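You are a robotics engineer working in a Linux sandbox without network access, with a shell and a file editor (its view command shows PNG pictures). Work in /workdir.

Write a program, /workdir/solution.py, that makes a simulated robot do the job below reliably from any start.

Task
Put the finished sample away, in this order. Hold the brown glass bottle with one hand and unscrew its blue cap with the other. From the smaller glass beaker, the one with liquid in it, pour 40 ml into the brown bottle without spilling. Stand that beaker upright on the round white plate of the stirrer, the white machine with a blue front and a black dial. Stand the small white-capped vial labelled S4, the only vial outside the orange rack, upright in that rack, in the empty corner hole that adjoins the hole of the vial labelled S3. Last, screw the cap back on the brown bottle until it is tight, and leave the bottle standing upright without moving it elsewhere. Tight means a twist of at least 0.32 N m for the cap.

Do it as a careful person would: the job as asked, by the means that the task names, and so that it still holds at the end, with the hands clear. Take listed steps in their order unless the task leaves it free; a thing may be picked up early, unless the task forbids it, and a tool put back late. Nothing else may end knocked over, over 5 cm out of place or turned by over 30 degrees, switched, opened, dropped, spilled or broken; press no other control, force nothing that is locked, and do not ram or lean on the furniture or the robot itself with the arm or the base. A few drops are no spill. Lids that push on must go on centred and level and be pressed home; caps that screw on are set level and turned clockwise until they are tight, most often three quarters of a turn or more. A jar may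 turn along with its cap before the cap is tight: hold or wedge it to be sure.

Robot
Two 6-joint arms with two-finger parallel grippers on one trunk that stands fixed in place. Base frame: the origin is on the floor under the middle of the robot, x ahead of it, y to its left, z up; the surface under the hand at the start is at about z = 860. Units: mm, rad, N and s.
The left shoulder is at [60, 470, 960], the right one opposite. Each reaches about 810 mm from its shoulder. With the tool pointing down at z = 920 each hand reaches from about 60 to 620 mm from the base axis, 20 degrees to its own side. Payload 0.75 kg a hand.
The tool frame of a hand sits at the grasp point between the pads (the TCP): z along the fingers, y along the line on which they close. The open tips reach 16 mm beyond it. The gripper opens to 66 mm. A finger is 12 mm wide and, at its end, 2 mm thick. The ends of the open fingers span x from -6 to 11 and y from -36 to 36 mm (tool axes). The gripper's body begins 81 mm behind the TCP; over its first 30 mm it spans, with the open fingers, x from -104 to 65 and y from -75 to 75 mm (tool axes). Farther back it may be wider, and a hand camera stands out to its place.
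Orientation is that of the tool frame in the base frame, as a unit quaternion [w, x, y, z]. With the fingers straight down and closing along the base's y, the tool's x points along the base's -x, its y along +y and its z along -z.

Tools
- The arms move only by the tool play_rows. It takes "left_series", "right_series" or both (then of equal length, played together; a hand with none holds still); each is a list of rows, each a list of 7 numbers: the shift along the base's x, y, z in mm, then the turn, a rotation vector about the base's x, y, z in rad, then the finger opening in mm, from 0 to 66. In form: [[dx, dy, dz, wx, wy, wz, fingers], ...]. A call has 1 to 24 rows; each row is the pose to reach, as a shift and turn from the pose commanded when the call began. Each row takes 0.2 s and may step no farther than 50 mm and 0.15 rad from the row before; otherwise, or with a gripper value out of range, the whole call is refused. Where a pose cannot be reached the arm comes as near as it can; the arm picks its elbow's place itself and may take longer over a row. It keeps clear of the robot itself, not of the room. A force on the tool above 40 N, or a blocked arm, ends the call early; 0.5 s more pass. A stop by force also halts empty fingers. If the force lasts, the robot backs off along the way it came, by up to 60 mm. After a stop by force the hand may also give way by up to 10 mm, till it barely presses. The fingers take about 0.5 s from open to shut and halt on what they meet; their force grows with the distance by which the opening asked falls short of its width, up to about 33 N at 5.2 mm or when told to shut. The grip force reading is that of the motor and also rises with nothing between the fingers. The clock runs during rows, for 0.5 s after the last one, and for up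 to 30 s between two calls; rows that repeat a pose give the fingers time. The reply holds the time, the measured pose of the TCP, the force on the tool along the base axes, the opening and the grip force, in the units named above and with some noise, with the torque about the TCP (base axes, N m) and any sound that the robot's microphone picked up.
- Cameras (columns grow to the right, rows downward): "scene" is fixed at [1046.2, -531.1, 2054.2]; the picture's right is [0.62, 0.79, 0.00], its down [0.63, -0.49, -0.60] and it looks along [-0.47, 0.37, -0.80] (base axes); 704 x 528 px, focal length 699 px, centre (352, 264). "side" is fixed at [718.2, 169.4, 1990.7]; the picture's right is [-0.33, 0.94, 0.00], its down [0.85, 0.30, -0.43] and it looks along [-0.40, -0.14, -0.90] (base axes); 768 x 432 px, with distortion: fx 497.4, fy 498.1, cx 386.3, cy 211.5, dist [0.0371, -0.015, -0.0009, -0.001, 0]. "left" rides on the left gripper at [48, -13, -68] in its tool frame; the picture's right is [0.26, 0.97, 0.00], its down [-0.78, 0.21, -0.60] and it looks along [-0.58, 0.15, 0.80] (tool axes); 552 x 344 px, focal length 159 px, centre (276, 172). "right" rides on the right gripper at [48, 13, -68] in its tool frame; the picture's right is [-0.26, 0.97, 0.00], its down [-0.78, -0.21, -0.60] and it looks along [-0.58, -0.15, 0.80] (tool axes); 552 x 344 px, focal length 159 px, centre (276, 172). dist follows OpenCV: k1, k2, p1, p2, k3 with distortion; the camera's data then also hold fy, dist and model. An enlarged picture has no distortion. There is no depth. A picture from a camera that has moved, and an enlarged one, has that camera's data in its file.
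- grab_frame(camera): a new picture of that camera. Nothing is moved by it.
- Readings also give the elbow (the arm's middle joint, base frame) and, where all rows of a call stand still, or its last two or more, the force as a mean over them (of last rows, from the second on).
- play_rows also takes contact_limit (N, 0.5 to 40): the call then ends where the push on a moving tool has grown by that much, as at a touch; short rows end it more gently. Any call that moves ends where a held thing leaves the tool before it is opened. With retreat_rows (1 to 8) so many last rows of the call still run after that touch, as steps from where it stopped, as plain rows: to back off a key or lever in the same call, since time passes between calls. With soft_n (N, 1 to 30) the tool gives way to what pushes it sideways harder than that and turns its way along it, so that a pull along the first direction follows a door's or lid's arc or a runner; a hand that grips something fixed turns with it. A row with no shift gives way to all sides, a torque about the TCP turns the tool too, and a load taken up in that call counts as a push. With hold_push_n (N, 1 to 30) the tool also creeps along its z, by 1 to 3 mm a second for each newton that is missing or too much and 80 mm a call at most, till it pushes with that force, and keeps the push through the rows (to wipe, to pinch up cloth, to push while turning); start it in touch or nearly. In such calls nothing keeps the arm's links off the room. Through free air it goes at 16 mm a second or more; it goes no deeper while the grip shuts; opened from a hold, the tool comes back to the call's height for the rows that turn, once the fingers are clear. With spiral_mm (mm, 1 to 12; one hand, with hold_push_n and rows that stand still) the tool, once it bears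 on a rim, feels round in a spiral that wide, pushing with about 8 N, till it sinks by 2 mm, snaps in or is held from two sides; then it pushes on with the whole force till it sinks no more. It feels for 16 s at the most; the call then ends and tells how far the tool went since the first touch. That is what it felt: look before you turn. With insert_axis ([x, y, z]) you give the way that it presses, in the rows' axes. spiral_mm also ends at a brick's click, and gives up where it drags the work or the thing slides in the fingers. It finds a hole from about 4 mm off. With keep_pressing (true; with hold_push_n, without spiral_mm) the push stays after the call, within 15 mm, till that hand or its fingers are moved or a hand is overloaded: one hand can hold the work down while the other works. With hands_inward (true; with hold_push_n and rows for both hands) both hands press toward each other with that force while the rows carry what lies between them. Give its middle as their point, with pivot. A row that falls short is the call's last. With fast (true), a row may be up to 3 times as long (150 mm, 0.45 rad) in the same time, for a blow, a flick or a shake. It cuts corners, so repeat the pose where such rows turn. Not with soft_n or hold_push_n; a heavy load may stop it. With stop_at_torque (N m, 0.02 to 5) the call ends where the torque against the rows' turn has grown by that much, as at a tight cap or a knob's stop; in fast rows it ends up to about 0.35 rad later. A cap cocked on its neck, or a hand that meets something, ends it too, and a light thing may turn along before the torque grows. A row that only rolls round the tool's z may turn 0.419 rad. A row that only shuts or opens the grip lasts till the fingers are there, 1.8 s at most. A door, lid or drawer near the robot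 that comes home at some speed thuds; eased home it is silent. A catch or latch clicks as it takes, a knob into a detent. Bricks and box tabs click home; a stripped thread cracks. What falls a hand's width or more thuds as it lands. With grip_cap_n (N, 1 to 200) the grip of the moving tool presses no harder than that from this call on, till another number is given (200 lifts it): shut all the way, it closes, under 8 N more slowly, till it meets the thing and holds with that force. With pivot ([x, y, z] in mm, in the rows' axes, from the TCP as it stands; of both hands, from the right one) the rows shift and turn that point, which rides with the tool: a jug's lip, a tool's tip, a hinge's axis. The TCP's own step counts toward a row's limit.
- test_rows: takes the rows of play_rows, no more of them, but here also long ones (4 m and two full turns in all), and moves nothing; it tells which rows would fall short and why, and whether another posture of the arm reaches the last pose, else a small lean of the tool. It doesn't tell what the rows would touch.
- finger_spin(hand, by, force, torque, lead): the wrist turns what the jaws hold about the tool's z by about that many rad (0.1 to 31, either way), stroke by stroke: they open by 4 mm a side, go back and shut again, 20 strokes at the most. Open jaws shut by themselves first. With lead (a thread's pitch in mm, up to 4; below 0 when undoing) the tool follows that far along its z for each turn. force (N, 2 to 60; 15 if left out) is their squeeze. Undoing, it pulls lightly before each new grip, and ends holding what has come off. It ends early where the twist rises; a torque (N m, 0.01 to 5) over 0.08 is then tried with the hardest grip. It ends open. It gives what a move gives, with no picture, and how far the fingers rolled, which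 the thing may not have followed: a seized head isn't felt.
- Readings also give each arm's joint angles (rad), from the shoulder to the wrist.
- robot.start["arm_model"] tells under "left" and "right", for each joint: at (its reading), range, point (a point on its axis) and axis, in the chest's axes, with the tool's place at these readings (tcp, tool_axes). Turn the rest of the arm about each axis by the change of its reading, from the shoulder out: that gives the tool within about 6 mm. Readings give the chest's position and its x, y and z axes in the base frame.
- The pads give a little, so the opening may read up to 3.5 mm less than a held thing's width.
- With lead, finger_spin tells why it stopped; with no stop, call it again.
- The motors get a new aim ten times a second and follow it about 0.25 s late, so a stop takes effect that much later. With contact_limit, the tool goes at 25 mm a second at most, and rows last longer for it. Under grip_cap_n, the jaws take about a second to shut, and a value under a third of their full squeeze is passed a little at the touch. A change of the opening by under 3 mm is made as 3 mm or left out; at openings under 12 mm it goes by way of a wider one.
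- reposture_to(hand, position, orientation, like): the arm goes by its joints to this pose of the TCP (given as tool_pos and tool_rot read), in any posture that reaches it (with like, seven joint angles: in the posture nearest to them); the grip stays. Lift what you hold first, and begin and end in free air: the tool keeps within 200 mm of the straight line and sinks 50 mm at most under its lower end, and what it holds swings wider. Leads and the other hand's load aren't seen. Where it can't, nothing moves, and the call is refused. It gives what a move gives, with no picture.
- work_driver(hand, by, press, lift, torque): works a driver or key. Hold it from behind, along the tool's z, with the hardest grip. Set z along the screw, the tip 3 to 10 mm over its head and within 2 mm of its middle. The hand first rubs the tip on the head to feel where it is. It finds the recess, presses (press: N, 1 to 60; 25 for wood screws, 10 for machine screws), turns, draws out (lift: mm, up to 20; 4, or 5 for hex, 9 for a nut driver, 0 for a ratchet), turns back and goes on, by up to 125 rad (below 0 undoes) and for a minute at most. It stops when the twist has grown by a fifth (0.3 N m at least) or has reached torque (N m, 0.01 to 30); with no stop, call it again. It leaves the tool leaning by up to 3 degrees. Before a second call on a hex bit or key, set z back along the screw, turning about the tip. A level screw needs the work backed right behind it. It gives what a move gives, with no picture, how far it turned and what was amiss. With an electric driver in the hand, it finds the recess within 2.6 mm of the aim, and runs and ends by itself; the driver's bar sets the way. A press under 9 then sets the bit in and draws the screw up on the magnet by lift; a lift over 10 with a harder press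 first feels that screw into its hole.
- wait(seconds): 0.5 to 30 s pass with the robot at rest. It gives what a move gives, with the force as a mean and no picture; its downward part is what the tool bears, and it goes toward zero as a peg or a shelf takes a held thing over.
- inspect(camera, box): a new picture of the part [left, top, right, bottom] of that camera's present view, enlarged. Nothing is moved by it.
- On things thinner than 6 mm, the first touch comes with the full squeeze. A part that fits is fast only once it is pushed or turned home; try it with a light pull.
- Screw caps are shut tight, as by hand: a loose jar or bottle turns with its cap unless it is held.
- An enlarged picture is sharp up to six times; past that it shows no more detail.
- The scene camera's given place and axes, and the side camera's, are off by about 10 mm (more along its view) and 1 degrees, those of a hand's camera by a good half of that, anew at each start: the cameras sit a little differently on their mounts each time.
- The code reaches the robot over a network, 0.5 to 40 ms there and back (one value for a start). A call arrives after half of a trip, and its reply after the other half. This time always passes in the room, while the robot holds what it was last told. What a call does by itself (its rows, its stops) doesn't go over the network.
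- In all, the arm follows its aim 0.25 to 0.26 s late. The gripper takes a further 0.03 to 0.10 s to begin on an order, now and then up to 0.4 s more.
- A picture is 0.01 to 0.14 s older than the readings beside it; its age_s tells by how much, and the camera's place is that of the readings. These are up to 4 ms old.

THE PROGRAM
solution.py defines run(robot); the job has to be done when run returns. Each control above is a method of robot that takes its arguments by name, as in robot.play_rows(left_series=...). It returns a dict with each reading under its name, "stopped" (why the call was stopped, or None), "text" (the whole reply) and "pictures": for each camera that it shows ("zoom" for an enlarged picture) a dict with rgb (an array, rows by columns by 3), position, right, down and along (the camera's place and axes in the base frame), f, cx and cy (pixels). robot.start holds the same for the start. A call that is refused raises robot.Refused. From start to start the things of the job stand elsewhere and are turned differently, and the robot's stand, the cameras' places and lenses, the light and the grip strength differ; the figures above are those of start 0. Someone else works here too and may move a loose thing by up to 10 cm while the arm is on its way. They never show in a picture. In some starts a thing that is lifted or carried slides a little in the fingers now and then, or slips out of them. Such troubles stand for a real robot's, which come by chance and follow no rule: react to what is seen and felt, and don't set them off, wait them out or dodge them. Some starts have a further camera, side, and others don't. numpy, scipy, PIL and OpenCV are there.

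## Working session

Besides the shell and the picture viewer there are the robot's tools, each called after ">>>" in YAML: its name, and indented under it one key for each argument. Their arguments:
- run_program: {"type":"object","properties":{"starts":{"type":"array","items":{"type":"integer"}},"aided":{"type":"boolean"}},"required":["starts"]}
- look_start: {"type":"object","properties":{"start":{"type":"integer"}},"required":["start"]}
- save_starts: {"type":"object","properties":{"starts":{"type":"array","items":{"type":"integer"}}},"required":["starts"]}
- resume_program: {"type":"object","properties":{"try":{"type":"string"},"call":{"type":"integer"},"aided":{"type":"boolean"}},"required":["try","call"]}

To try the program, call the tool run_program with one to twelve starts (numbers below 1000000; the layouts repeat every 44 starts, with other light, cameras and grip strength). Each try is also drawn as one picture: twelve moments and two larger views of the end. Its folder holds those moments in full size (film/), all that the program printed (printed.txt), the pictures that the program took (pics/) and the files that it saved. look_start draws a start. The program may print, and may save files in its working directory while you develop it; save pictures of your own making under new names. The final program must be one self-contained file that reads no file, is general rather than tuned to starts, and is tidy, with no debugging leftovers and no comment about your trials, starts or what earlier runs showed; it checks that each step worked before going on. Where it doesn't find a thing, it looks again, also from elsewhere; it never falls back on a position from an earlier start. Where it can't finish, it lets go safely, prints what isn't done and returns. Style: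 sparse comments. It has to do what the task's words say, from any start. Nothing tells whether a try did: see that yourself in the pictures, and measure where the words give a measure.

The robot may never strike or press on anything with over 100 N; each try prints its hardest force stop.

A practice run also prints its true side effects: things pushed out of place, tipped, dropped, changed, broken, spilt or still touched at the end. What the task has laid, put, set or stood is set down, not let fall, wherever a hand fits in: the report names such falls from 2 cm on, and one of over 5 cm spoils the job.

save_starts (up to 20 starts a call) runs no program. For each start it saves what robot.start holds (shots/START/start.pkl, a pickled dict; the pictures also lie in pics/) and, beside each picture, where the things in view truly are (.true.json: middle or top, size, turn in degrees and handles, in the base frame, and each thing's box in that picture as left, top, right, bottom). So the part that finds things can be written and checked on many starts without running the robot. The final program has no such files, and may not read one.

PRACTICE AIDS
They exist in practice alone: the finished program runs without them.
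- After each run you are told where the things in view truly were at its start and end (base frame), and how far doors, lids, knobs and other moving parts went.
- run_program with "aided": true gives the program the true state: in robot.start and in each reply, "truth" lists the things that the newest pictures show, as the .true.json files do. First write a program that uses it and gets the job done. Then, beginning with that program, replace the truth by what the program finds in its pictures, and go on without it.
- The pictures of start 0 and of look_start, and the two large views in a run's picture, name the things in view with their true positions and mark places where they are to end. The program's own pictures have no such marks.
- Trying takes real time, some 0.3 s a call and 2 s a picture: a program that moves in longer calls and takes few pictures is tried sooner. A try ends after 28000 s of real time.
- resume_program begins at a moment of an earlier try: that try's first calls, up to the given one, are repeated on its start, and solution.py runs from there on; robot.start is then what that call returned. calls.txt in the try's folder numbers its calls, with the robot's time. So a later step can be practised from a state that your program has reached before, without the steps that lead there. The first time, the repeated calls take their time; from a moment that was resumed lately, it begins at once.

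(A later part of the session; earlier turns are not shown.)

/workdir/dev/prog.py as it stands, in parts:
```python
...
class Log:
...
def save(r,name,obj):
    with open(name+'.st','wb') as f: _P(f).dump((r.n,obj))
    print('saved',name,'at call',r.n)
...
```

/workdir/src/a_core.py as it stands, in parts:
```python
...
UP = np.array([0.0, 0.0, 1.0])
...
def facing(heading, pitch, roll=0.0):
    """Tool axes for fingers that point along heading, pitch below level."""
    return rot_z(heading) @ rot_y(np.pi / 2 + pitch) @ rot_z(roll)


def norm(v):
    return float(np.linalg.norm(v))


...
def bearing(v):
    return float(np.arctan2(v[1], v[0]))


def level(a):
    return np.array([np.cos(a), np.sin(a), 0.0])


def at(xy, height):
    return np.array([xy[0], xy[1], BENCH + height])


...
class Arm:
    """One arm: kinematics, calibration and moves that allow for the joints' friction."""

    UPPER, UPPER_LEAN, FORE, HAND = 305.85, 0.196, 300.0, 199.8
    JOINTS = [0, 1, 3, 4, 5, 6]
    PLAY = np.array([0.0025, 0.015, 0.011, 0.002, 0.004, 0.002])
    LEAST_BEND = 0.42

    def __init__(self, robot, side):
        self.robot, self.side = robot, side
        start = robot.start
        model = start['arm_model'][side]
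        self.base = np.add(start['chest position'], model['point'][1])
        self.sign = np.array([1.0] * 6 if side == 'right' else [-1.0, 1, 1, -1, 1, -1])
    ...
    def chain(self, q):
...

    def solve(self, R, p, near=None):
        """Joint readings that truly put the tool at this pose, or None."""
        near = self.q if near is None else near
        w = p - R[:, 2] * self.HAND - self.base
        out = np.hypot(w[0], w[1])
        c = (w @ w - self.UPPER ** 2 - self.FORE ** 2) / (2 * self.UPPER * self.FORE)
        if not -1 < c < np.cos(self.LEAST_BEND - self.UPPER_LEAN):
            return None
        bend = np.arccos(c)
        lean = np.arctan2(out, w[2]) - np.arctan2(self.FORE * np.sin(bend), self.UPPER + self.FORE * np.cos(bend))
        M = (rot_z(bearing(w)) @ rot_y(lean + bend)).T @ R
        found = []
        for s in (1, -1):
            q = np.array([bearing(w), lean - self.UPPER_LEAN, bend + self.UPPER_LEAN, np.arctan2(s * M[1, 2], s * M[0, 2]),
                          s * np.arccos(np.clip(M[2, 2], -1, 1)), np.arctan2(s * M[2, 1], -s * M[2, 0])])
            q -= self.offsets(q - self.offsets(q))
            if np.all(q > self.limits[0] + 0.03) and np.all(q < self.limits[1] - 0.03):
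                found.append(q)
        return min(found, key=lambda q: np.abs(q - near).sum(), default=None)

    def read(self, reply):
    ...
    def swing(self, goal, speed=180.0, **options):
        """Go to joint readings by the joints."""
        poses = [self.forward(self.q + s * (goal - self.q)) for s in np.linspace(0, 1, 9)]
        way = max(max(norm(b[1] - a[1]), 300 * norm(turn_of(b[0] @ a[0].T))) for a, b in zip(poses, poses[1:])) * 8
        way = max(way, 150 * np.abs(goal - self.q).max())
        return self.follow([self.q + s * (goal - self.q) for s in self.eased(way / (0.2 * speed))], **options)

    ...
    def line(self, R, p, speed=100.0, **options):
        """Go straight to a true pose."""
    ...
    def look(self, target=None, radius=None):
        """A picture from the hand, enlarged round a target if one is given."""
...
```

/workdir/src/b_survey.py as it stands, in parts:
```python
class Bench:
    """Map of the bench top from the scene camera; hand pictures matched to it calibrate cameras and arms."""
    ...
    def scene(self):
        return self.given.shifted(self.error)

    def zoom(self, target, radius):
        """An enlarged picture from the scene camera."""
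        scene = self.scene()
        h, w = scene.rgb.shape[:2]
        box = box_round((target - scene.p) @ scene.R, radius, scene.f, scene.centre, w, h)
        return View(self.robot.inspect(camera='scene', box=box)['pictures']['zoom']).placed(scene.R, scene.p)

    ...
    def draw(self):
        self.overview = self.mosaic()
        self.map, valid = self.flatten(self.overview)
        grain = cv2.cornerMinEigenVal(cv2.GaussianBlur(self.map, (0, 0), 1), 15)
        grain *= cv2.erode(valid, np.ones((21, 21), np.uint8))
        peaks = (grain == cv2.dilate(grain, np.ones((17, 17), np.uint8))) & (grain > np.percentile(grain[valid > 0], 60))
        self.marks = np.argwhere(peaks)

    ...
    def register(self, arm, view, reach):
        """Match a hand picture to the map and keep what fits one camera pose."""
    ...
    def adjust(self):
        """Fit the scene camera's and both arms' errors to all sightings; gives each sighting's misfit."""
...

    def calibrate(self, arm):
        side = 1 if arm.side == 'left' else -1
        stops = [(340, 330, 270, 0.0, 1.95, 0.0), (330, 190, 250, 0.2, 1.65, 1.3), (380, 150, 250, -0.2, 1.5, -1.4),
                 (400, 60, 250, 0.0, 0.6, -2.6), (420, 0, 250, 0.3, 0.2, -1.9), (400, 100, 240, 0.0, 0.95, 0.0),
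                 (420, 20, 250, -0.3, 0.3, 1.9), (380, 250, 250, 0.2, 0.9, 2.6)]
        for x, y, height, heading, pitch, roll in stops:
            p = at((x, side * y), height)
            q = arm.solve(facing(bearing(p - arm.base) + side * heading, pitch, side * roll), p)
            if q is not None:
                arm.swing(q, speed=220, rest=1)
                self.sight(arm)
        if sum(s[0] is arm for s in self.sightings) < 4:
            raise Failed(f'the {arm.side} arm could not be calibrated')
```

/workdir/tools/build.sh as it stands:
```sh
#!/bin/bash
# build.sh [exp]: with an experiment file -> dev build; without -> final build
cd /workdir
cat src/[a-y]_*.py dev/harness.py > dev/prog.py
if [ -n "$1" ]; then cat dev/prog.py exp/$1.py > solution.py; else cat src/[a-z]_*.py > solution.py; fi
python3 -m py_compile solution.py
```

View /workdir/v/a.png

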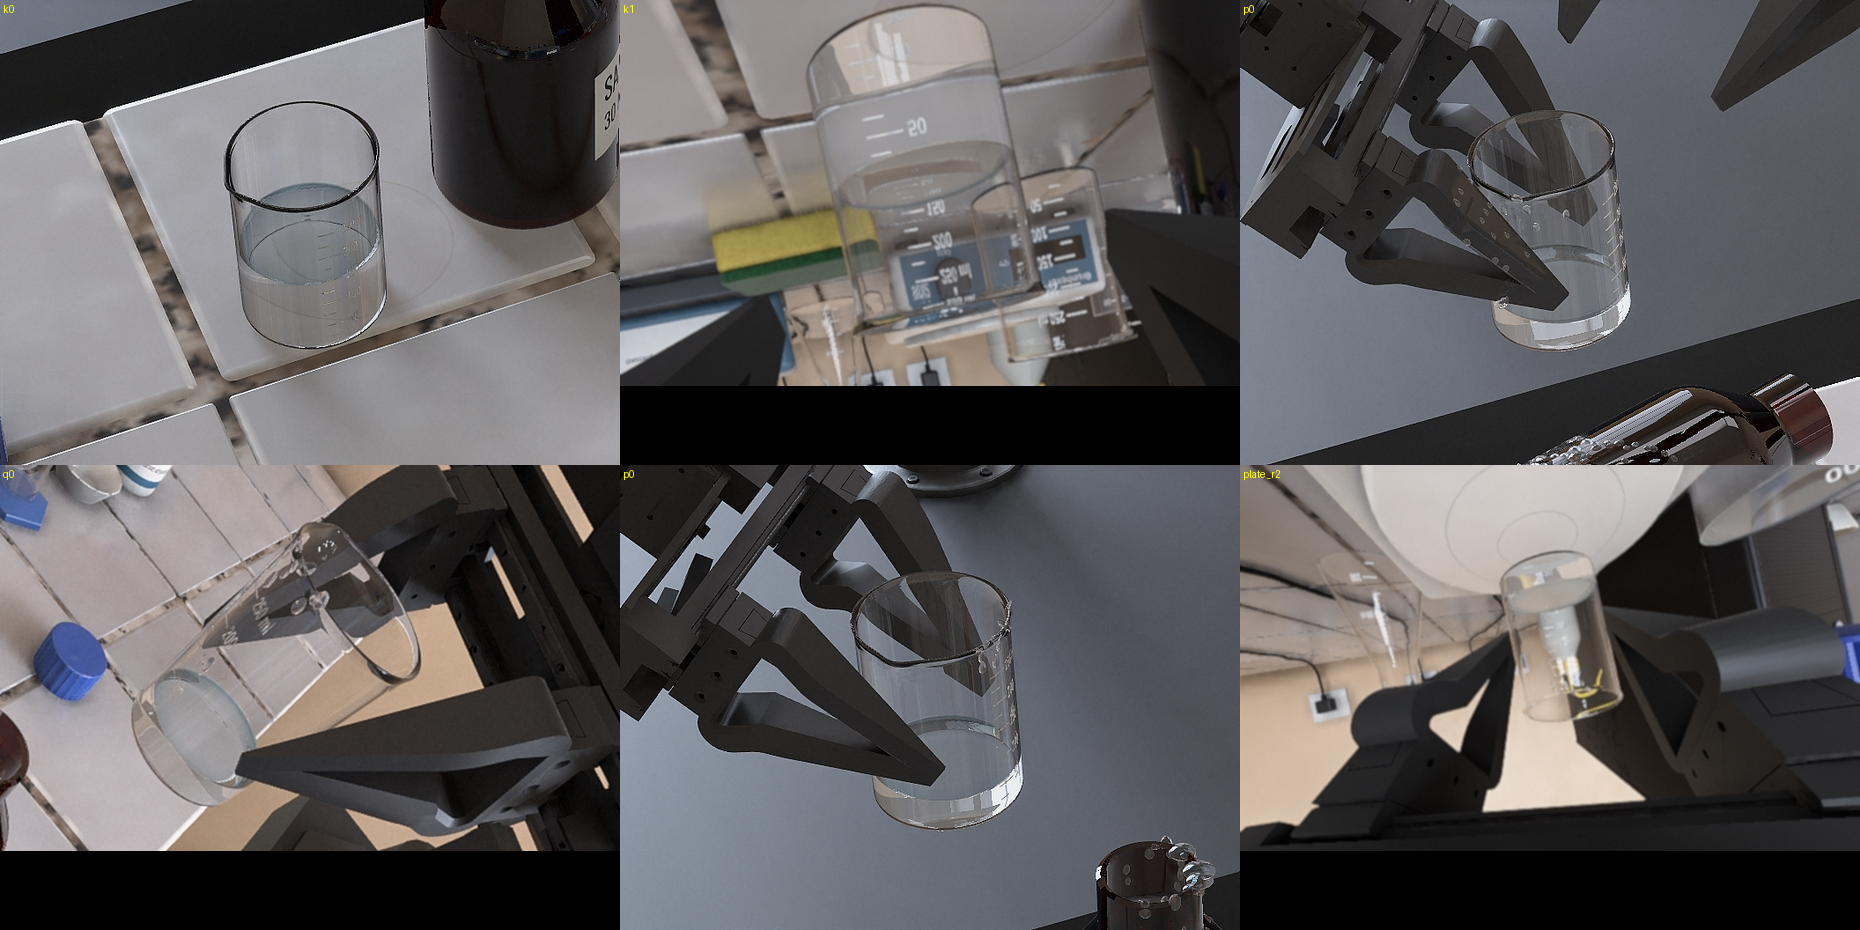

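```bash
cd /workdir; python3 - <<'EOF'
import re
s=open('src/a_core.py').read()
s=s.replace("PLAY = np.array([0.0025, 0.015, 0.011, 0.002, 0.004, 0.002])","PLAY = np.array([0.0025, 0.018, 0.008, 0.002, 0.003, 0.002])")
s=s.replace('''    def solve(self, R, p, near=None):''','''    def balls(self, q):
        """Balls (x, y, z, radius) that roughly cover the arm."""
        R, p, _, joints = self.chain(q)
        nodes = np.c_[[self.base - 100 * UP, self.base, joints[2], joints[3], p - 130 * R[:, 2], p - 90 * R[:, 2], p],
                      [60, 50, 40, 40, 40, 75, 20]]
        return np.vstack([np.linspace(a, b, n) for a, b, n in zip(nodes, nodes[1:], (2, 7, 7, 2, 1, 4))])

    def hides(self, eye, points, q=None):
        """Which points the arm hides from an eye."""
        balls = self.balls(self.q if q is None else q)
        rays = np.reshape(points, (-1, 3)) - eye
        length = np.linalg.norm(rays, axis=1, keepdims=True)
        along = rays / length @ (balls[:, :3] - eye).T
        return np.any((((balls[:, :3] - eye) ** 2).sum(1) - along ** 2 < balls[:, 3] ** 2) & (along < length), axis=1)

    def solve(self, R, p, near=None):''')
open('src/a_core.py','w').write(s)
s=open('src/b_survey.py').read()
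s=s.replace('''    def calibrate(self, arm):''','''    def parking(self, arm):
        """Joint readings at which the arm is out of the way and hides least from the scene camera."""
        wanted, eye = self.grid[50:300:20, 200:800:20], self.scene().p
        places = [(abs(a), arm.solve(facing(a, 1.4), at(arm.base + 250 * level(a), 330)))
                  for a in np.sign(arm.base[1]) * np.arange(0, 1.8, 0.35)]
        return min(places, key=lambda place: arm.hides(eye, wanted, place[1]).mean() + 0.01 * place[0])[1]

    def calibrate(self, arm):''')
open('src/b_survey.py','w').write(s)
EOF
cat > exp/d1.py <<'EOF'
STOPS=[(340, 330, 270, 0.0, 1.95, 0.0), (330, 190, 250, 0.2, 1.65, 1.3), (380, 150, 250, -0.2, 1.5, -1.4),
       (400, 60, 250, 0.0, 0.6, -2.6), (420, 0, 250, 0.3, 0.2, -1.9), (400, 100, 240, 0.0, 1.1, 0.0),
       (420, 20, 250, -0.3, 0.4, 1.9), (400,-100,250,0.15,0.7,2.9), (470,80,240,0.15,0.85,2.9), (380, 250, 250, 0.2, 0.9, 2.6), (330,420,230,0.1,1.1,2.8)]
def run(robot):
    r=Log(robot); L,Rt=Arm(r,'left'),Arm(r,'right'); b=Bench(r,(L,Rt)); D={}
    for a in (L,Rt): a.swing(b.parking(a),speed=220)
    D['parked']=(L.q.copy(),Rt.q.copy())
    b.draw(); D['overview']=b.overview; D['cal']=[]
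    for arm in (Rt,L):
        side = 1 if arm.side == 'left' else -1; ok=[]
        for x, y, height, heading, pitch, roll in STOPS:
            p = at((x, side * y), height)
            q = arm.solve(facing(bearing(p - arm.base) + side * heading, pitch, side * roll), p)
            if q is None: ok.append('x'); continue
            arm.swing(q, speed=220, rest=1); v=arm.look(); D['cal'].append((arm.side,v))
            good=b.register(arm,v,55 if sum(s[0] is arm for s in b.sightings)<3 else 25)
            if good: b.adjust()
            ok.append(len(b.sightings[-1][2]) if good else '-')
        print(arm.side,*ok); arm.swing(b.parking(arm),speed=220)
    r.grab_frame(camera='scene'); T=D['truth']=dict(r.truth); D['start']={k:v for k,v in r.start.items() if k!='pictures'}
    D['pics']={k:v for k,v in r.start['pictures'].items()}
    save(r,'cal',(b,L,Rt))
    B=at(T['lab bottle']['centre'],0); K=at(T['small beaker']['centre'],0); P=T['stirrer plate'].get('top',T['stirrer plate'].get('centre'))
    H=at((P[0]-117,P[1]+254),0); V=at((P[0]-300,P[1]+220),0); D['B'],D['K'],D['H'],D['V'],D['P']=B,K,H,V,at(P,0)
    D['ks']=b.zoom(at(K,35),55); D['k']=[]
    for h in (bearing(K-Rt.base)-.1,bearing(K-Rt.base)-.7):
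        R=facing(h,.95); p=at(K,115)-55*level(h); Rt.swing(Rt.solve(R,p+[0,0,110])); Rt.line(R,p,rest=1); D['k'].append(Rt.look(at(K,35),55)); Rt.line(R,p+[0,0,110])
    for pitch in np.radians([90,80,70,60,50]):
        R=facing(bearing(B-Rt.base),pitch); q=Rt.solve(R,at(B,200))
        if q is not None: Rt.swing(q,rest=1); D['br']=Rt.look(at(B,120),55); break
    Rt.swing(b.parking(Rt),speed=220)
    R=facing(bearing(B-L.base),0); p=at(B,135)-80*R[:,2]; L.swing(L.solve(R,p+[0,0,100])); L.line(R,p,rest=1); D['bl']=L.look(at(B,90),80); L.line(R,p+[0,0,110])
    R=facing(bearing(H-L.base)+.2,.8,np.pi); L.swing(L.solve(R,at(H,200)-40*R[:,2]),rest=1); D['rack']=L.look(at(H+[-20,40,0],30),90)
    R=facing(bearing(V-L.base)+.5,.8,np.pi); L.swing(L.solve(R,at(V,200))); L.line(R,at(V,110),rest=1); D['vial']=L.look(at(V,60),45); D['label']=L.look(at(H+[-42,42,0],35),70)
    L.line(R,at(V,250))
    save(r,'data',(b,L,Rt,D))
EOF
tools/build.sh d1
```

```text
(no output)
```

>>> run_program:
  starts: [2,3,5,11,13,14,16,19,25,31,35,43]
  aided: true

```text
start 2: the program ran to its end; ended at 184 s after 86 calls; force stops 0; side effects: none; picture: runs/020_start2/film.png
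truly, at the start (base frame, mm): lab bottle middle [403.0, -85.0, 928.0], turned -23.0 degrees; small beaker middle [438.0, -301.0, 896.0], turned 95.0 degrees; stirrer plate top [700.0, -220.0, 930.0], turned -90.0 degrees; sample vial middle [400.0, 0.0, 888.0], turned -90.0 degrees; vial rack back third hole top [583.0, 34.0, 864.0], turned -87.0 degrees; cap middle [403.0, -85.0, 989.0], turned -23.0 degrees; fluorescence detector zero key middle [601.0, 541.0, 992.0], slid to -0.0 (shut 0.0, open 1.0); fluorescence detector read key middle [601.0, 541.0, 961.0], slid to -0.0 (shut 0.0, open 1.0); vial cap middle [400.0, 0.0, 914.0], turned -90.0 degrees; fluorescence detector ok key middle [600.0, 569.0, 953.0], slid to -0.0 (shut 0.0, open 1.0); medium beaker middle [535.0, -210.0, 907.0], turned -70.0 degrees; cell lid middle [694.0, 411.0, 1059.0], turned to -0.0 degrees (shut 0.0, open 120.0); bottle cap middle [650.0, -95.0, 1023.0], turned -90.0 degrees; sponge middle [525.0, -350.0, 873.0]; glass syringe middle [537.0, 274.0, 865.0], turned 86.0 degrees; stirrer dial middle [586.0, -259.0, 894.0], turned to 0.0 degrees (shut 0.0, open 180.0)
truly, at the end (base frame, mm): lab bottle middle [403.0, -85.0, 928.0], turned -23.0 degrees; small beaker middle [438.0, -301.0, 896.0], turned 95.0 degrees; stirrer plate top [700.0, -220.0, 930.0], turned -90.0 degrees; sample vial middle [400.0, 0.0, 888.0], turned -90.0 degrees; vial rack back third hole top [583.0, 34.0, 864.0], turned -87.0 degrees; cap middle [403.0, -85.0, 989.0], turned -23.0 degrees; vial cap middle [400.0, 0.0, 914.0], turned -90.0 degrees; vial cap middle [541.0, 32.0, 918.0], turned -84.0 degrees; vial cap middle [539.0, 74.0, 918.0], turned -92.0 degrees; vial cap middle [537.0, 116.0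, 918.0], turned -100.0 degrees; sample vial middle [541.0, 32.0, 892.0], turned -84.0 degrees; sample vial middle [539.0, 74.0, 892.0], turned -92.0 degrees; vial cap middle [581.0, 76.0, 918.0], turned -76.0 degrees; bottle cap middle [650.0, -95.0, 1023.0], turned -90.0 degrees; sample vial middle [537.0, 116.0, 892.0], turned -100.0 degrees; sample vial middle [581.0, 76.0, 892.0], turned -76.0 degrees
truly, parts that move: fluorescence detector zero key slides from 0 (shut) to 1 (open) mm: -0 at the start, -0 to -0 on the way, -0 at the end; fluorescence detector read key slides from 0 (shut) to 1 (open) mm: -0 at the start, -0 to -0 on the way, -0 at the end; fluorescence detector ok key slides from 0 (shut) to 1 (open) mm: -0 at the start, -0 to -0 on the way, -0 at the end; cell lid turns from 0 (shut) to 120 (open) degrees: -0 at the start, -0 to -0 on the way, -0 at the end; stirrer dial turns from 0 (shut) to 180 (open) degrees: 0 at the start, 0 to 0 on the way, 0 at the end; mixer cup slides from 0 (shut) to 4 (open) mm: -0 at the start, -0 to -0 on the way, -0 at the end; spare eject button slides from 0 (shut) to 2 (open) mm: -0 at the start, -0 to -0 on the way, -0 at the end; spare disc tray slides from 0 (shut) to 140 (open) mm: 0 at the start, 0 to 0 on the way, 0 at the end
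right 26 18 24 21 10 17 - 14 16 23 28
left - 18 22 31 11 20 14 30 31 19 -
saved cal at call 62
saved data at call 86

start 3: the program ran to its end; ended at 198 s after 86 calls; force stops 0; side effects: none; picture: runs/020_start3/film.png
truly, at the start (base frame, mm): lab bottle middle [377.0, -133.0, 928.0], turned -67.0 degrees; small beaker middle [330.0, -295.0, 896.0], turned 145.0 degrees; stirrer plate top [650.0, -220.0, 930.0], turned -90.0 degrees; sample vial middle [350.0, 0.0, 888.0], turned -90.0 degrees; vial rack back third hole top [533.0, 34.0, 864.0], turned -87.0 degrees; cap middle [377.0, -133.0, 989.0], turned -67.0 degrees; fluorescence detector zero key middle [551.0, 540.0, 992.0], slid to -0.0 (shut 0.0, open 1.0); fluorescence detector read key middle [551.0, 540.0, 961.0], slid to -0.0 (shut 0.0, open 1.0); fluorescence detector ok key middle [550.0, 568.0, 953.0], slid to -0.0 (shut 0.0, open 1.0); vial cap middle [350.0, 0.0, 914.0], turned -90.0 degrees; medium beaker middle [485.0, -210.0, 907.0], turned -70.0 degrees; cell lid middle [644.0, 411.0, 1059.0], turned to -0.0 degrees (shut 0.0, open 120.0); bottle cap middle [600.0, -95.0, 1023.0], turned -90.0 degrees; spare eject button middle [636.0, -20.0, 1216.0], slid to -0.0 (shut 0.0, open 2.0); stirrer dial middle [536.0, -259.0, 894.0], turned to 0.0 degrees (shut 0.0, open 180.0); stir bar middle [488.0, -111.0, 864.0], turned -70.0 degrees
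truly, at the end (base frame, mm): lab bottle middle [377.0, -133.0, 928.0], turned -67.0 degrees; small beaker middle [330.0, -295.0, 896.0], turned 145.0 degrees; stirrer plate top [650.0, -220.0, 930.0], turned -90.0 degrees; sample vial middle [350.0, 0.0, 888.0], turned -90.0 degrees; vial rack back third hole top [533.0, 34.0, 864.0], turned -87.0 degrees; cap middle [377.0, -133.0, 989.0], turned -67.0 degrees; vial cap middle [350.0, 0.0, 914.0], turned -90.0 degrees; vial cap middle [491.0, 32.0, 918.0], turned -84.0 degrees; vial cap middle [489.0, 74.0, 918.0], turned -92.0 degrees; vial cap middle [487.0, 116.0, 918.0], turned -100.0 degrees; sample vial middle [491.0, 32.0, 892.0], turned -84.0 degrees; sample vial middle [489.0, 74.0, 892.0], turned -92.0 degrees; vial cap middle [531.0, 76.0, 918.0], turned -76.0 degrees; bottle cap middle [600.0, -95.0, 1023.0], turned -90.0 degrees; sample vial middle [487.0, 116.0, 892.0], turned -100.0 degrees; sample vial middle [531.0, 76.0, 892.0], turned -76.0 degrees
truly, parts that move: fluorescence detector zero key slides from 0 (shut) to 1 (open) mm: -0 at the start, -0 to -0 on the way, -0 at the end; fluorescence detector read key slides from 0 (shut) to 1 (open) mm: -0 at the start, -0 to -0 on the way, -0 at the end; fluorescence detector ok key slides from 0 (shut) to 1 (open) mm: -0 at the start, -0 to -0 on the way, -0 at the end; cell lid turns from 0 (shut) to 120 (open) degrees: -0 at the start, -0 to -0 on the way, -0 at the end; spare eject button slides from 0 (shut) to 2 (open) mm: -0 at the start, -0 to -0 on the way, -0 at the end; stirrer dial turns from 0 (shut) to 180 (open) degrees: 0 at the start, 0 to 0 on the way, 0 at the end; mixer cup slides from 0 (shut) to 4 (open) mm: -0 at the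 start, -0 to -0 on the way, -0 at the end; spare computer power button slides from 0 (shut) to 2 (open) mm: -0 at the start, -0 to -0 on the way, -0 at the end
right 20 18 15 23 10 - 15 33 18 15 25
left 20 20 27 24 - - - 14 19 23 20
saved cal at call 61
saved data at call 86

start 5: the program ran to its end; ended at 185 s after 86 calls; force stops 0; side effects: none; picture: runs/020_start5/film.png
truly, at the start (base frame, mm): lab bottle middle [329.0, -216.0, 928.0], turned 31.0 degrees; small beaker middle [371.0, -355.0, 896.0], turned -53.0 degrees; stirrer plate top [650.0, -270.0, 930.0], turned -90.0 degrees; sample vial middle [350.0, -50.0, 888.0], turned -90.0 degrees; vial rack back third hole top [533.0, -16.0, 864.0], turned -87.0 degrees; cap middle [329.0, -216.0, 989.0], turned 31.0 degrees; fluorescence detector ex key middle [550.0, 510.0, 999.0], slid to -0.0 (shut 0.0, open 1.0); fluorescence detector digit three key middle [550.0, 527.0, 999.0], slid to -0.0 (shut 0.0, open 1.0); fluorescence detector zero key middle [551.0, 490.0, 992.0], slid to -0.0 (shut 0.0, open 1.0); fluorescence detector digit two key middle [549.0, 544.0, 999.0], slid to -0.0 (shut 0.0, open 1.0); fluorescence detector em key middle [550.0, 510.0, 984.0], slid to -0.0 (shut 0.0, open 1.0); fluorescence detector digit one key middle [549.0, 560.0, 999.0], slid to -0.0 (shut 0.0, open 1.0); fluorescence detector digit six key middle [550.0, 527.0, 984.0], slid to -0.0 (shut 0.0, open 1.0); fluorescence detector digit five key middle [549.0, 544.0, 984.0], slid to -0.0 (shut 0.0, open 1.0); fluorescence detector digit four key middle [549.0, 560.0, 984.0], slid to -0.0 (shut 0.0, open 1.0); fluorescence detector ce key middle [550.0, 510.0, 968.0], slid to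 -0.0 (shut 0.0, open 1.0)
truly, at the end (base frame, mm): lab bottle middle [329.0, -216.0, 928.0], turned 31.0 degrees; small beaker middle [371.0, -355.0, 896.0], turned -53.0 degrees; stirrer plate top [650.0, -270.0, 930.0], turned -90.0 degrees; sample vial middle [350.0, -50.0, 888.0], turned -90.0 degrees; vial rack back third hole top [533.0, -16.0, 864.0], turned -87.0 degrees; vial cap middle [350.0, -50.0, 914.0], turned -90.0 degrees; cap middle [329.0, -216.0, 989.0], turned 31.0 degrees; vial cap middle [491.0, -18.0, 918.0], turned -84.0 degrees; vial cap middle [489.0, 24.0, 918.0], turned -92.0 degrees; vial cap middle [487.0, 66.0, 918.0], turned -100.0 degrees; sample vial middle [491.0, -18.0, 892.0], turned -84.0 degrees; sample vial middle [489.0, 24.0, 892.0], turned -92.0 degrees; vial cap middle [531.0, 26.0, 918.0], turned -76.0 degrees; bottle cap middle [600.0, -145.0, 1023.0], turned -90.0 degrees; sample vial middle [487.0, 66.0, 892.0], turned -100.0 degrees; sample vial middle [531.0, 26.0, 892.0], turned -76.0 degrees
truly, parts that move: fluorescence detector ex key slides from 0 (shut) to 1 (open) mm: -0 at the start, -0 to -0 on the way, -0 at the end; fluorescence detector digit three key slides from 0 (shut) to 1 (open) mm: -0 at the start, -0 to -0 on the way, -0 at the end; fluorescence detector zero key slides from 0 (shut) to 1 (open) mm: -0 at the start, -0 to -0 on the way, -0 at the end; fluorescence detector digit two key slides from 0 (shut) to 1 (open) mm: -0 at the start, -0 to -0 on the way, -0 at the end; fluorescence detector em key slides from 0 (shut) to 1 (open) mm: -0 at the start, -0 to -0 on the way, -0 at the end; fluorescence detector digit one key slides from 0 (shut) to 1 (open) mm: -0 at the start, -0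 to -0 on the way, -0 at the end; fluorescence detector digit six key slides from 0 (shut) to 1 (open) mm: -0 at the start, -0 to -0 on the way, -0 at the end; fluorescence detector digit five key slides from 0 (shut) to 1 (open) mm: -0 at the start, -0 to -0 on the way, -0 at the end
right - 23 17 34 19 25 - 30 18 21 15
left 19 27 31 37 21 16 11 15 26 27 19
saved cal at call 61
saved data at call 86

start 11: the program ran to its end; ended at 192 s after 86 calls; force stops 0; side effects: none; picture: runs/020_start11/film.png
truly, at the start (base frame, mm): lab bottle middle [425.0, -2.0, 928.0], turned -142.0 degrees; small beaker middle [435.0, -213.0, 896.0], turned -28.0 degrees; stirrer plate top [700.0, -120.0, 930.0], turned -90.0 degrees; sample vial middle [400.0, 100.0, 888.0], turned -90.0 degrees; vial rack back third hole top [583.0, 134.0, 864.0], turned -87.0 degrees; measuring cylinder middle [540.0, -440.0, 985.0], turned -90.0 degrees; jar lid middle [535.0, -620.0, 929.0], turned -100.0 degrees; weighing dish middle [538.0, -535.0, 871.0], turned -90.0 degrees; fluorescence detector zero key middle [601.0, 641.0, 992.0], slid to -0.0 (shut 0.0, open 1.0); salt jar middle [535.0, -620.0, 896.0], turned -100.0 degrees; glass syringe middle [537.0, 374.0, 865.0], turned 86.0 degrees; fluorescence detector read key middle [601.0, 641.0, 961.0], slid to -0.0 (shut 0.0, open 1.0); cell lid middle [694.0, 511.0, 1059.0], turned to -0.0 degrees (shut 0.0, open 120.0); bottle cap middle [560.0, -735.0, 983.0], turned -80.0 degrees; mixer cup middle [630.0, -330.0, 951.0], slid to -0.0 (shut 0.0, open 4.0); fluorescence detector ok key middle [600.0, 669.0, 953.0], slid to -0.0 (shut 0.0, open 1.0)
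truly, at the end (base frame, mm): lab bottle middle [425.0, -2.0, 928.0], turned -142.0 degrees; small beaker middle [435.0, -213.0, 896.0], turned -28.0 degrees; stirrer plate top [700.0, -120.0, 930.0], turned -90.0 degrees; sample vial middle [400.0, 100.0, 888.0], turned -90.0 degrees; vial rack back third hole top [583.0, 134.0, 864.0], turned -87.0 degrees; cap middle [425.0, -2.0, 989.0], turned -142.0 degrees; vial cap middle [400.0, 100.0, 914.0], turned -90.0 degrees; vial cap middle [541.0, 132.0, 918.0], turned -84.0 degrees; vial cap middle [539.0, 174.0, 918.0], turned -92.0 degrees; vial cap middle [537.0, 216.0, 918.0], turned -100.0 degrees; sample vial middle [541.0, 132.0, 892.0], turned -84.0 degrees; sample vial middle [539.0, 174.0, 892.0], turned -92.0 degrees; vial cap middle [581.0, 176.0, 918.0], turned -76.0 degrees; bottle cap middle [650.0, 5.0, 1023.0], turned -90.0 degrees; sample vial middle [537.0, 216.0, 892.0], turned -100.0 degrees; sample vial middle [581.0, 176.0, 892.0], turned -76.0 degrees
truly, parts that move: fluorescence detector zero key slides from 0 (shut) to 1 (open) mm: -0 at the start, -0 to -0 on the way, -0 at the end; fluorescence detector read key slides from 0 (shut) to 1 (open) mm: -0 at the start, -0 to -0 on the way, -0 at the end; cell lid turns from 0 (shut) to 120 (open) degrees: -0 at the start, -0 to -0 on the way, -0 at the end; mixer cup slides from 0 (shut) to 4 (open) mm: -0 at the start, -0 to -0 on the way, -0 at the end; fluorescence detector ok key slides from 0 (shut) to 1 (open) mm: -0 at the start, -0 to -0 on the way, -0 at the end; stirrer dial turns from 0 (shut) to 180 (open) degrees: 0 at the start, 0 to 0 on the way, 0 at the end; spare eject button slides from 0 (shut) to 2 (open) mm: -0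 at the start, -0 to -0 on the way, -0 at the end; spare disc tray slides from 0 (shut) to 140 (open) mm: 0 at the start, 0 to 0 on the way, 0 at the end
right - 17 15 18 12 13 12 20 20 21 8
left 21 21 22 26 - 8 - 15 10 22 22
saved cal at call 61
saved data at call 86

start 13: the program ran to its end; ended at 186 s after 88 calls; force stops 0; side effects: none; picture: runs/020_start13/film.png
truly, at the start (base frame, mm): lab bottle middle [439.0, 2.0, 928.0], turned -6.0 degrees; small beaker middle [418.0, -193.0, 896.0], turned 119.0 degrees; stirrer plate top [700.0, -120.0, 930.0], turned -90.0 degrees; sample vial middle [400.0, 100.0, 888.0], turned -90.0 degrees; vial rack back third hole top [583.0, 134.0, 864.0], turned -87.0 degrees; measuring cylinder middle [540.0, -440.0, 985.0], turned -90.0 degrees; jar lid middle [535.0, -620.0, 929.0], turned -100.0 degrees; weighing dish middle [538.0, -535.0, 871.0], turned -90.0 degrees; fluorescence detector zero key middle [601.0, 641.0, 992.0], slid to -0.0 (shut 0.0, open 1.0); salt jar middle [535.0, -620.0, 896.0], turned -100.0 degrees; glass syringe middle [537.0, 374.0, 865.0], turned 86.0 degrees; fluorescence detector read key middle [601.0, 641.0, 961.0], slid to -0.0 (shut 0.0, open 1.0); cell lid middle [694.0, 511.0, 1059.0], turned to -0.0 degrees (shut 0.0, open 120.0); bottle cap middle [560.0, -735.0, 983.0], turned -80.0 degrees; syringe plunger middle [531.0, 296.0, 865.0], slid to -0.0 (shut 0.0, open 60.0); sealed reference cell middle [608.0, 389.0, 891.0], turned -94.0 degrees
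truly, at the end (base frame, mm): lab bottle middle [439.0, 2.0, 928.0], turned -6.0 degrees; small beaker middle [418.0, -193.0, 896.0], turned 119.0 degrees; stirrer plate top [700.0, -120.0, 930.0], turned -90.0 degrees; sample vial middle [400.0, 100.0, 888.0], turned -90.0 degrees; vial rack back third hole top [583.0, 134.0, 864.0], turned -87.0 degrees; cap middle [439.0, 2.0, 989.0], turned -6.0 degrees; vial cap middle [400.0, 100.0, 914.0], turned -90.0 degrees; vial cap middle [541.0, 132.0, 918.0], turned -84.0 degrees; vial cap middle [539.0, 174.0, 918.0], turned -92.0 degrees; vial cap middle [537.0, 216.0, 918.0], turned -100.0 degrees; sample vial middle [541.0, 132.0, 892.0], turned -84.0 degrees; sample vial middle [539.0, 174.0, 892.0], turned -92.0 degrees; vial cap middle [581.0, 176.0, 918.0], turned -76.0 degrees; bottle cap middle [650.0, 5.0, 1023.0], turned -90.0 degrees; sample vial middle [537.0, 216.0, 892.0], turned -100.0 degrees; sample vial middle [581.0, 176.0, 892.0], turned -76.0 degrees
truly, parts that move: fluorescence detector zero key slides from 0 (shut) to 1 (open) mm: -0 at the start, -0 to -0 on the way, -0 at the end; fluorescence detector read key slides from 0 (shut) to 1 (open) mm: -0 at the start, -0 to -0 on the way, -0 at the end; cell lid turns from 0 (shut) to 120 (open) degrees: -0 at the start, -0 to -0 on the way, -0 at the end; syringe plunger slides from 0 (shut) to 60 (open) mm: -0 at the start, -0 to -0 on the way, -0 at the end; mixer cup slides from 0 (shut) to 4 (open) mm: -0 at the start, -0 to -0 on the way, -0 at the end; fluorescence detector ok key slides from 0 (shut) to 1 (open) mm: -0 at the start, -0 to -0 on the way, -0 at the end; stirrer dial turns from 0 (shut) to 180 (open) degrees: 0 at the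 start, 0 to 0 on the way, 0 at the end; spare eject button slides from 0 (shut) to 2 (open) mm: -0 at the start, -0 to -0 on the way, -0 at the end
right 32 21 20 19 - 11 - 10 15 24 33
left 9 18 12 23 - 8 - 33 11 12 -
saved cal at call 64
saved data at call 88

start 14: the program ran to its end; ended at 169 s after 80 calls; force stops 0; side effects: none; picture: runs/020_start14/film.png
truly, at the start (base frame, mm): lab bottle middle [358.0, 28.0, 928.0], turned -110.0 degrees; small beaker middle [430.0, -183.0, 896.0], turned -81.0 degrees; stirrer plate top [700.0, -120.0, 930.0], turned -90.0 degrees; sample vial middle [400.0, 100.0, 888.0], turned -90.0 degrees; vial rack back third hole top [583.0, 134.0, 864.0], turned -87.0 degrees; measuring cylinder middle [540.0, -440.0, 985.0], turned -90.0 degrees; jar lid middle [535.0, -620.0, 929.0], turned -100.0 degrees; weighing dish middle [538.0, -535.0, 871.0], turned -90.0 degrees; fluorescence detector zero key middle [601.0, 641.0, 992.0], slid to -0.0 (shut 0.0, open 1.0); salt jar middle [535.0, -620.0, 896.0], turned -100.0 degrees; glass syringe middle [537.0, 374.0, 865.0], turned 86.0 degrees; fluorescence detector read key middle [601.0, 641.0, 961.0], slid to -0.0 (shut 0.0, open 1.0); bottle cap middle [560.0, -735.0, 983.0], turned -80.0 degrees; cell lid middle [694.0, 511.0, 1059.0], turned to -0.0 degrees (shut 0.0, open 120.0); mixer cup middle [630.0, -330.0, 951.0], slid to -0.0 (shut 0.0, open 4.0); syringe plunger middle [531.0, 296.0, 865.0], slid to -0.0 (shut 0.0, open 60.0)
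truly, at the end (base frame, mm): lab bottle middle [358.0, 28.0, 928.0], turned -110.0 degrees; small beaker middle [430.0, -183.0, 896.0], turned -81.0 degrees; stirrer plate top [700.0, -120.0, 930.0], turned -90.0 degrees; sample vial middle [400.0, 100.0, 888.0], turned -90.0 degrees; vial rack back third hole top [583.0, 134.0, 864.0], turned -87.0 degrees; cap middle [358.0, 28.0, 989.0], turned -110.0 degrees; vial cap middle [400.0, 100.0, 914.0], turned -90.0 degrees; vial cap middle [541.0, 132.0, 918.0], turned -84.0 degrees; vial cap middle [539.0, 174.0, 918.0], turned -92.0 degrees; vial cap middle [537.0, 216.0, 918.0], turned -100.0 degrees; sample vial middle [541.0, 132.0, 892.0], turned -84.0 degrees; sample vial middle [539.0, 174.0, 892.0], turned -92.0 degrees; vial cap middle [581.0, 176.0, 918.0], turned -76.0 degrees; bottle cap middle [650.0, 5.0, 1023.0], turned -90.0 degrees; sample vial middle [537.0, 216.0, 892.0], turned -100.0 degrees; sample vial middle [581.0, 176.0, 892.0], turned -76.0 degrees
truly, parts that move: fluorescence detector zero key slides from 0 (shut) to 1 (open) mm: -0 at the start, -0 to -0 on the way, -0 at the end; fluorescence detector read key slides from 0 (shut) to 1 (open) mm: -0 at the start, -0 to -0 on the way, -0 at the end; cell lid turns from 0 (shut) to 120 (open) degrees: -0 at the start, -0 to -0 on the way, -0 at the end; mixer cup slides from 0 (shut) to 4 (open) mm: -0 at the start, -0 to -0 on the way, -0 at the end; syringe plunger slides from 0 (shut) to 60 (open) mm: -0 at the start, -0 to -0 on the way, -0 at the end; fluorescence detector ok key slides from 0 (shut) to 1 (open) mm: -0 at the start, -0 to -0 on the way, -0 at the end; stirrer dial turns from 0 (shut) to 180 (open) degrees: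 0 at the start, 0 to 0 on the way, 0 at the end; spare eject button slides from 0 (shut) to 2 (open) mm: -0 at the start, -0 to -0 on the way, -0 at the end
right 16 28 22 28 - 12 - 28 17 21 9
left 23 19 22 37 9 9 - 23 24 24 21
saved cal at call 56
saved data at call 80

start 16: the program ran to its end; ended at 179 s after 84 calls; force stops 0; side effects: none; picture: runs/020_start16/film.png
truly, at the start (base frame, mm): lab bottle middle [376.0, -5.0, 928.0], turned -79.0 degrees; small beaker middle [378.0, -202.0, 896.0], turned 115.0 degrees; stirrer plate top [700.0, -120.0, 930.0], turned -90.0 degrees; sample vial middle [400.0, 100.0, 888.0], turned -90.0 degrees; vial rack back third hole top [583.0, 134.0, 864.0], turned -87.0 degrees; measuring cylinder middle [540.0, -440.0, 985.0], turned -90.0 degrees; jar lid middle [535.0, -620.0, 929.0], turned -100.0 degrees; weighing dish middle [538.0, -535.0, 871.0], turned -90.0 degrees; fluorescence detector zero key middle [601.0, 641.0, 992.0], slid to -0.0 (shut 0.0, open 1.0); salt jar middle [535.0, -620.0, 896.0], turned -100.0 degrees; glass syringe middle [537.0, 374.0, 865.0], turned 86.0 degrees; fluorescence detector read key middle [601.0, 641.0, 961.0], slid to -0.0 (shut 0.0, open 1.0); cell lid middle [694.0, 511.0, 1059.0], turned to -0.0 degrees (shut 0.0, open 120.0); bottle cap middle [560.0, -735.0, 983.0], turned -80.0 degrees; syringe plunger middle [531.0, 296.0, 865.0], slid to -0.0 (shut 0.0, open 60.0); fluorescence detector ok key middle [600.0, 669.0, 953.0], slid to -0.0 (shut 0.0, open 1.0)
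truly, at the end (base frame, mm): lab bottle middle [376.0, -5.0, 928.0], turned -79.0 degrees; small beaker middle [378.0, -202.0, 896.0], turned 115.0 degrees; stirrer plate top [700.0, -120.0, 930.0], turned -90.0 degrees; sample vial middle [400.0, 100.0, 888.0], turned -90.0 degrees; vial rack back third hole top [583.0, 134.0, 864.0], turned -87.0 degrees; cap middle [376.0, -5.0, 989.0], turned -79.0 degrees; vial cap middle [400.0, 100.0, 914.0], turned -90.0 degrees; vial cap middle [541.0, 132.0, 918.0], turned -84.0 degrees; vial cap middle [539.0, 174.0, 918.0], turned -92.0 degrees; vial cap middle [537.0, 216.0, 918.0], turned -100.0 degrees; sample vial middle [541.0, 132.0, 892.0], turned -84.0 degrees; sample vial middle [539.0, 174.0, 892.0], turned -92.0 degrees; vial cap middle [581.0, 176.0, 918.0], turned -76.0 degrees; bottle cap middle [650.0, 5.0, 1023.0], turned -90.0 degrees; sample vial middle [537.0, 216.0, 892.0], turned -100.0 degrees; sample vial middle [581.0, 176.0, 892.0], turned -76.0 degrees
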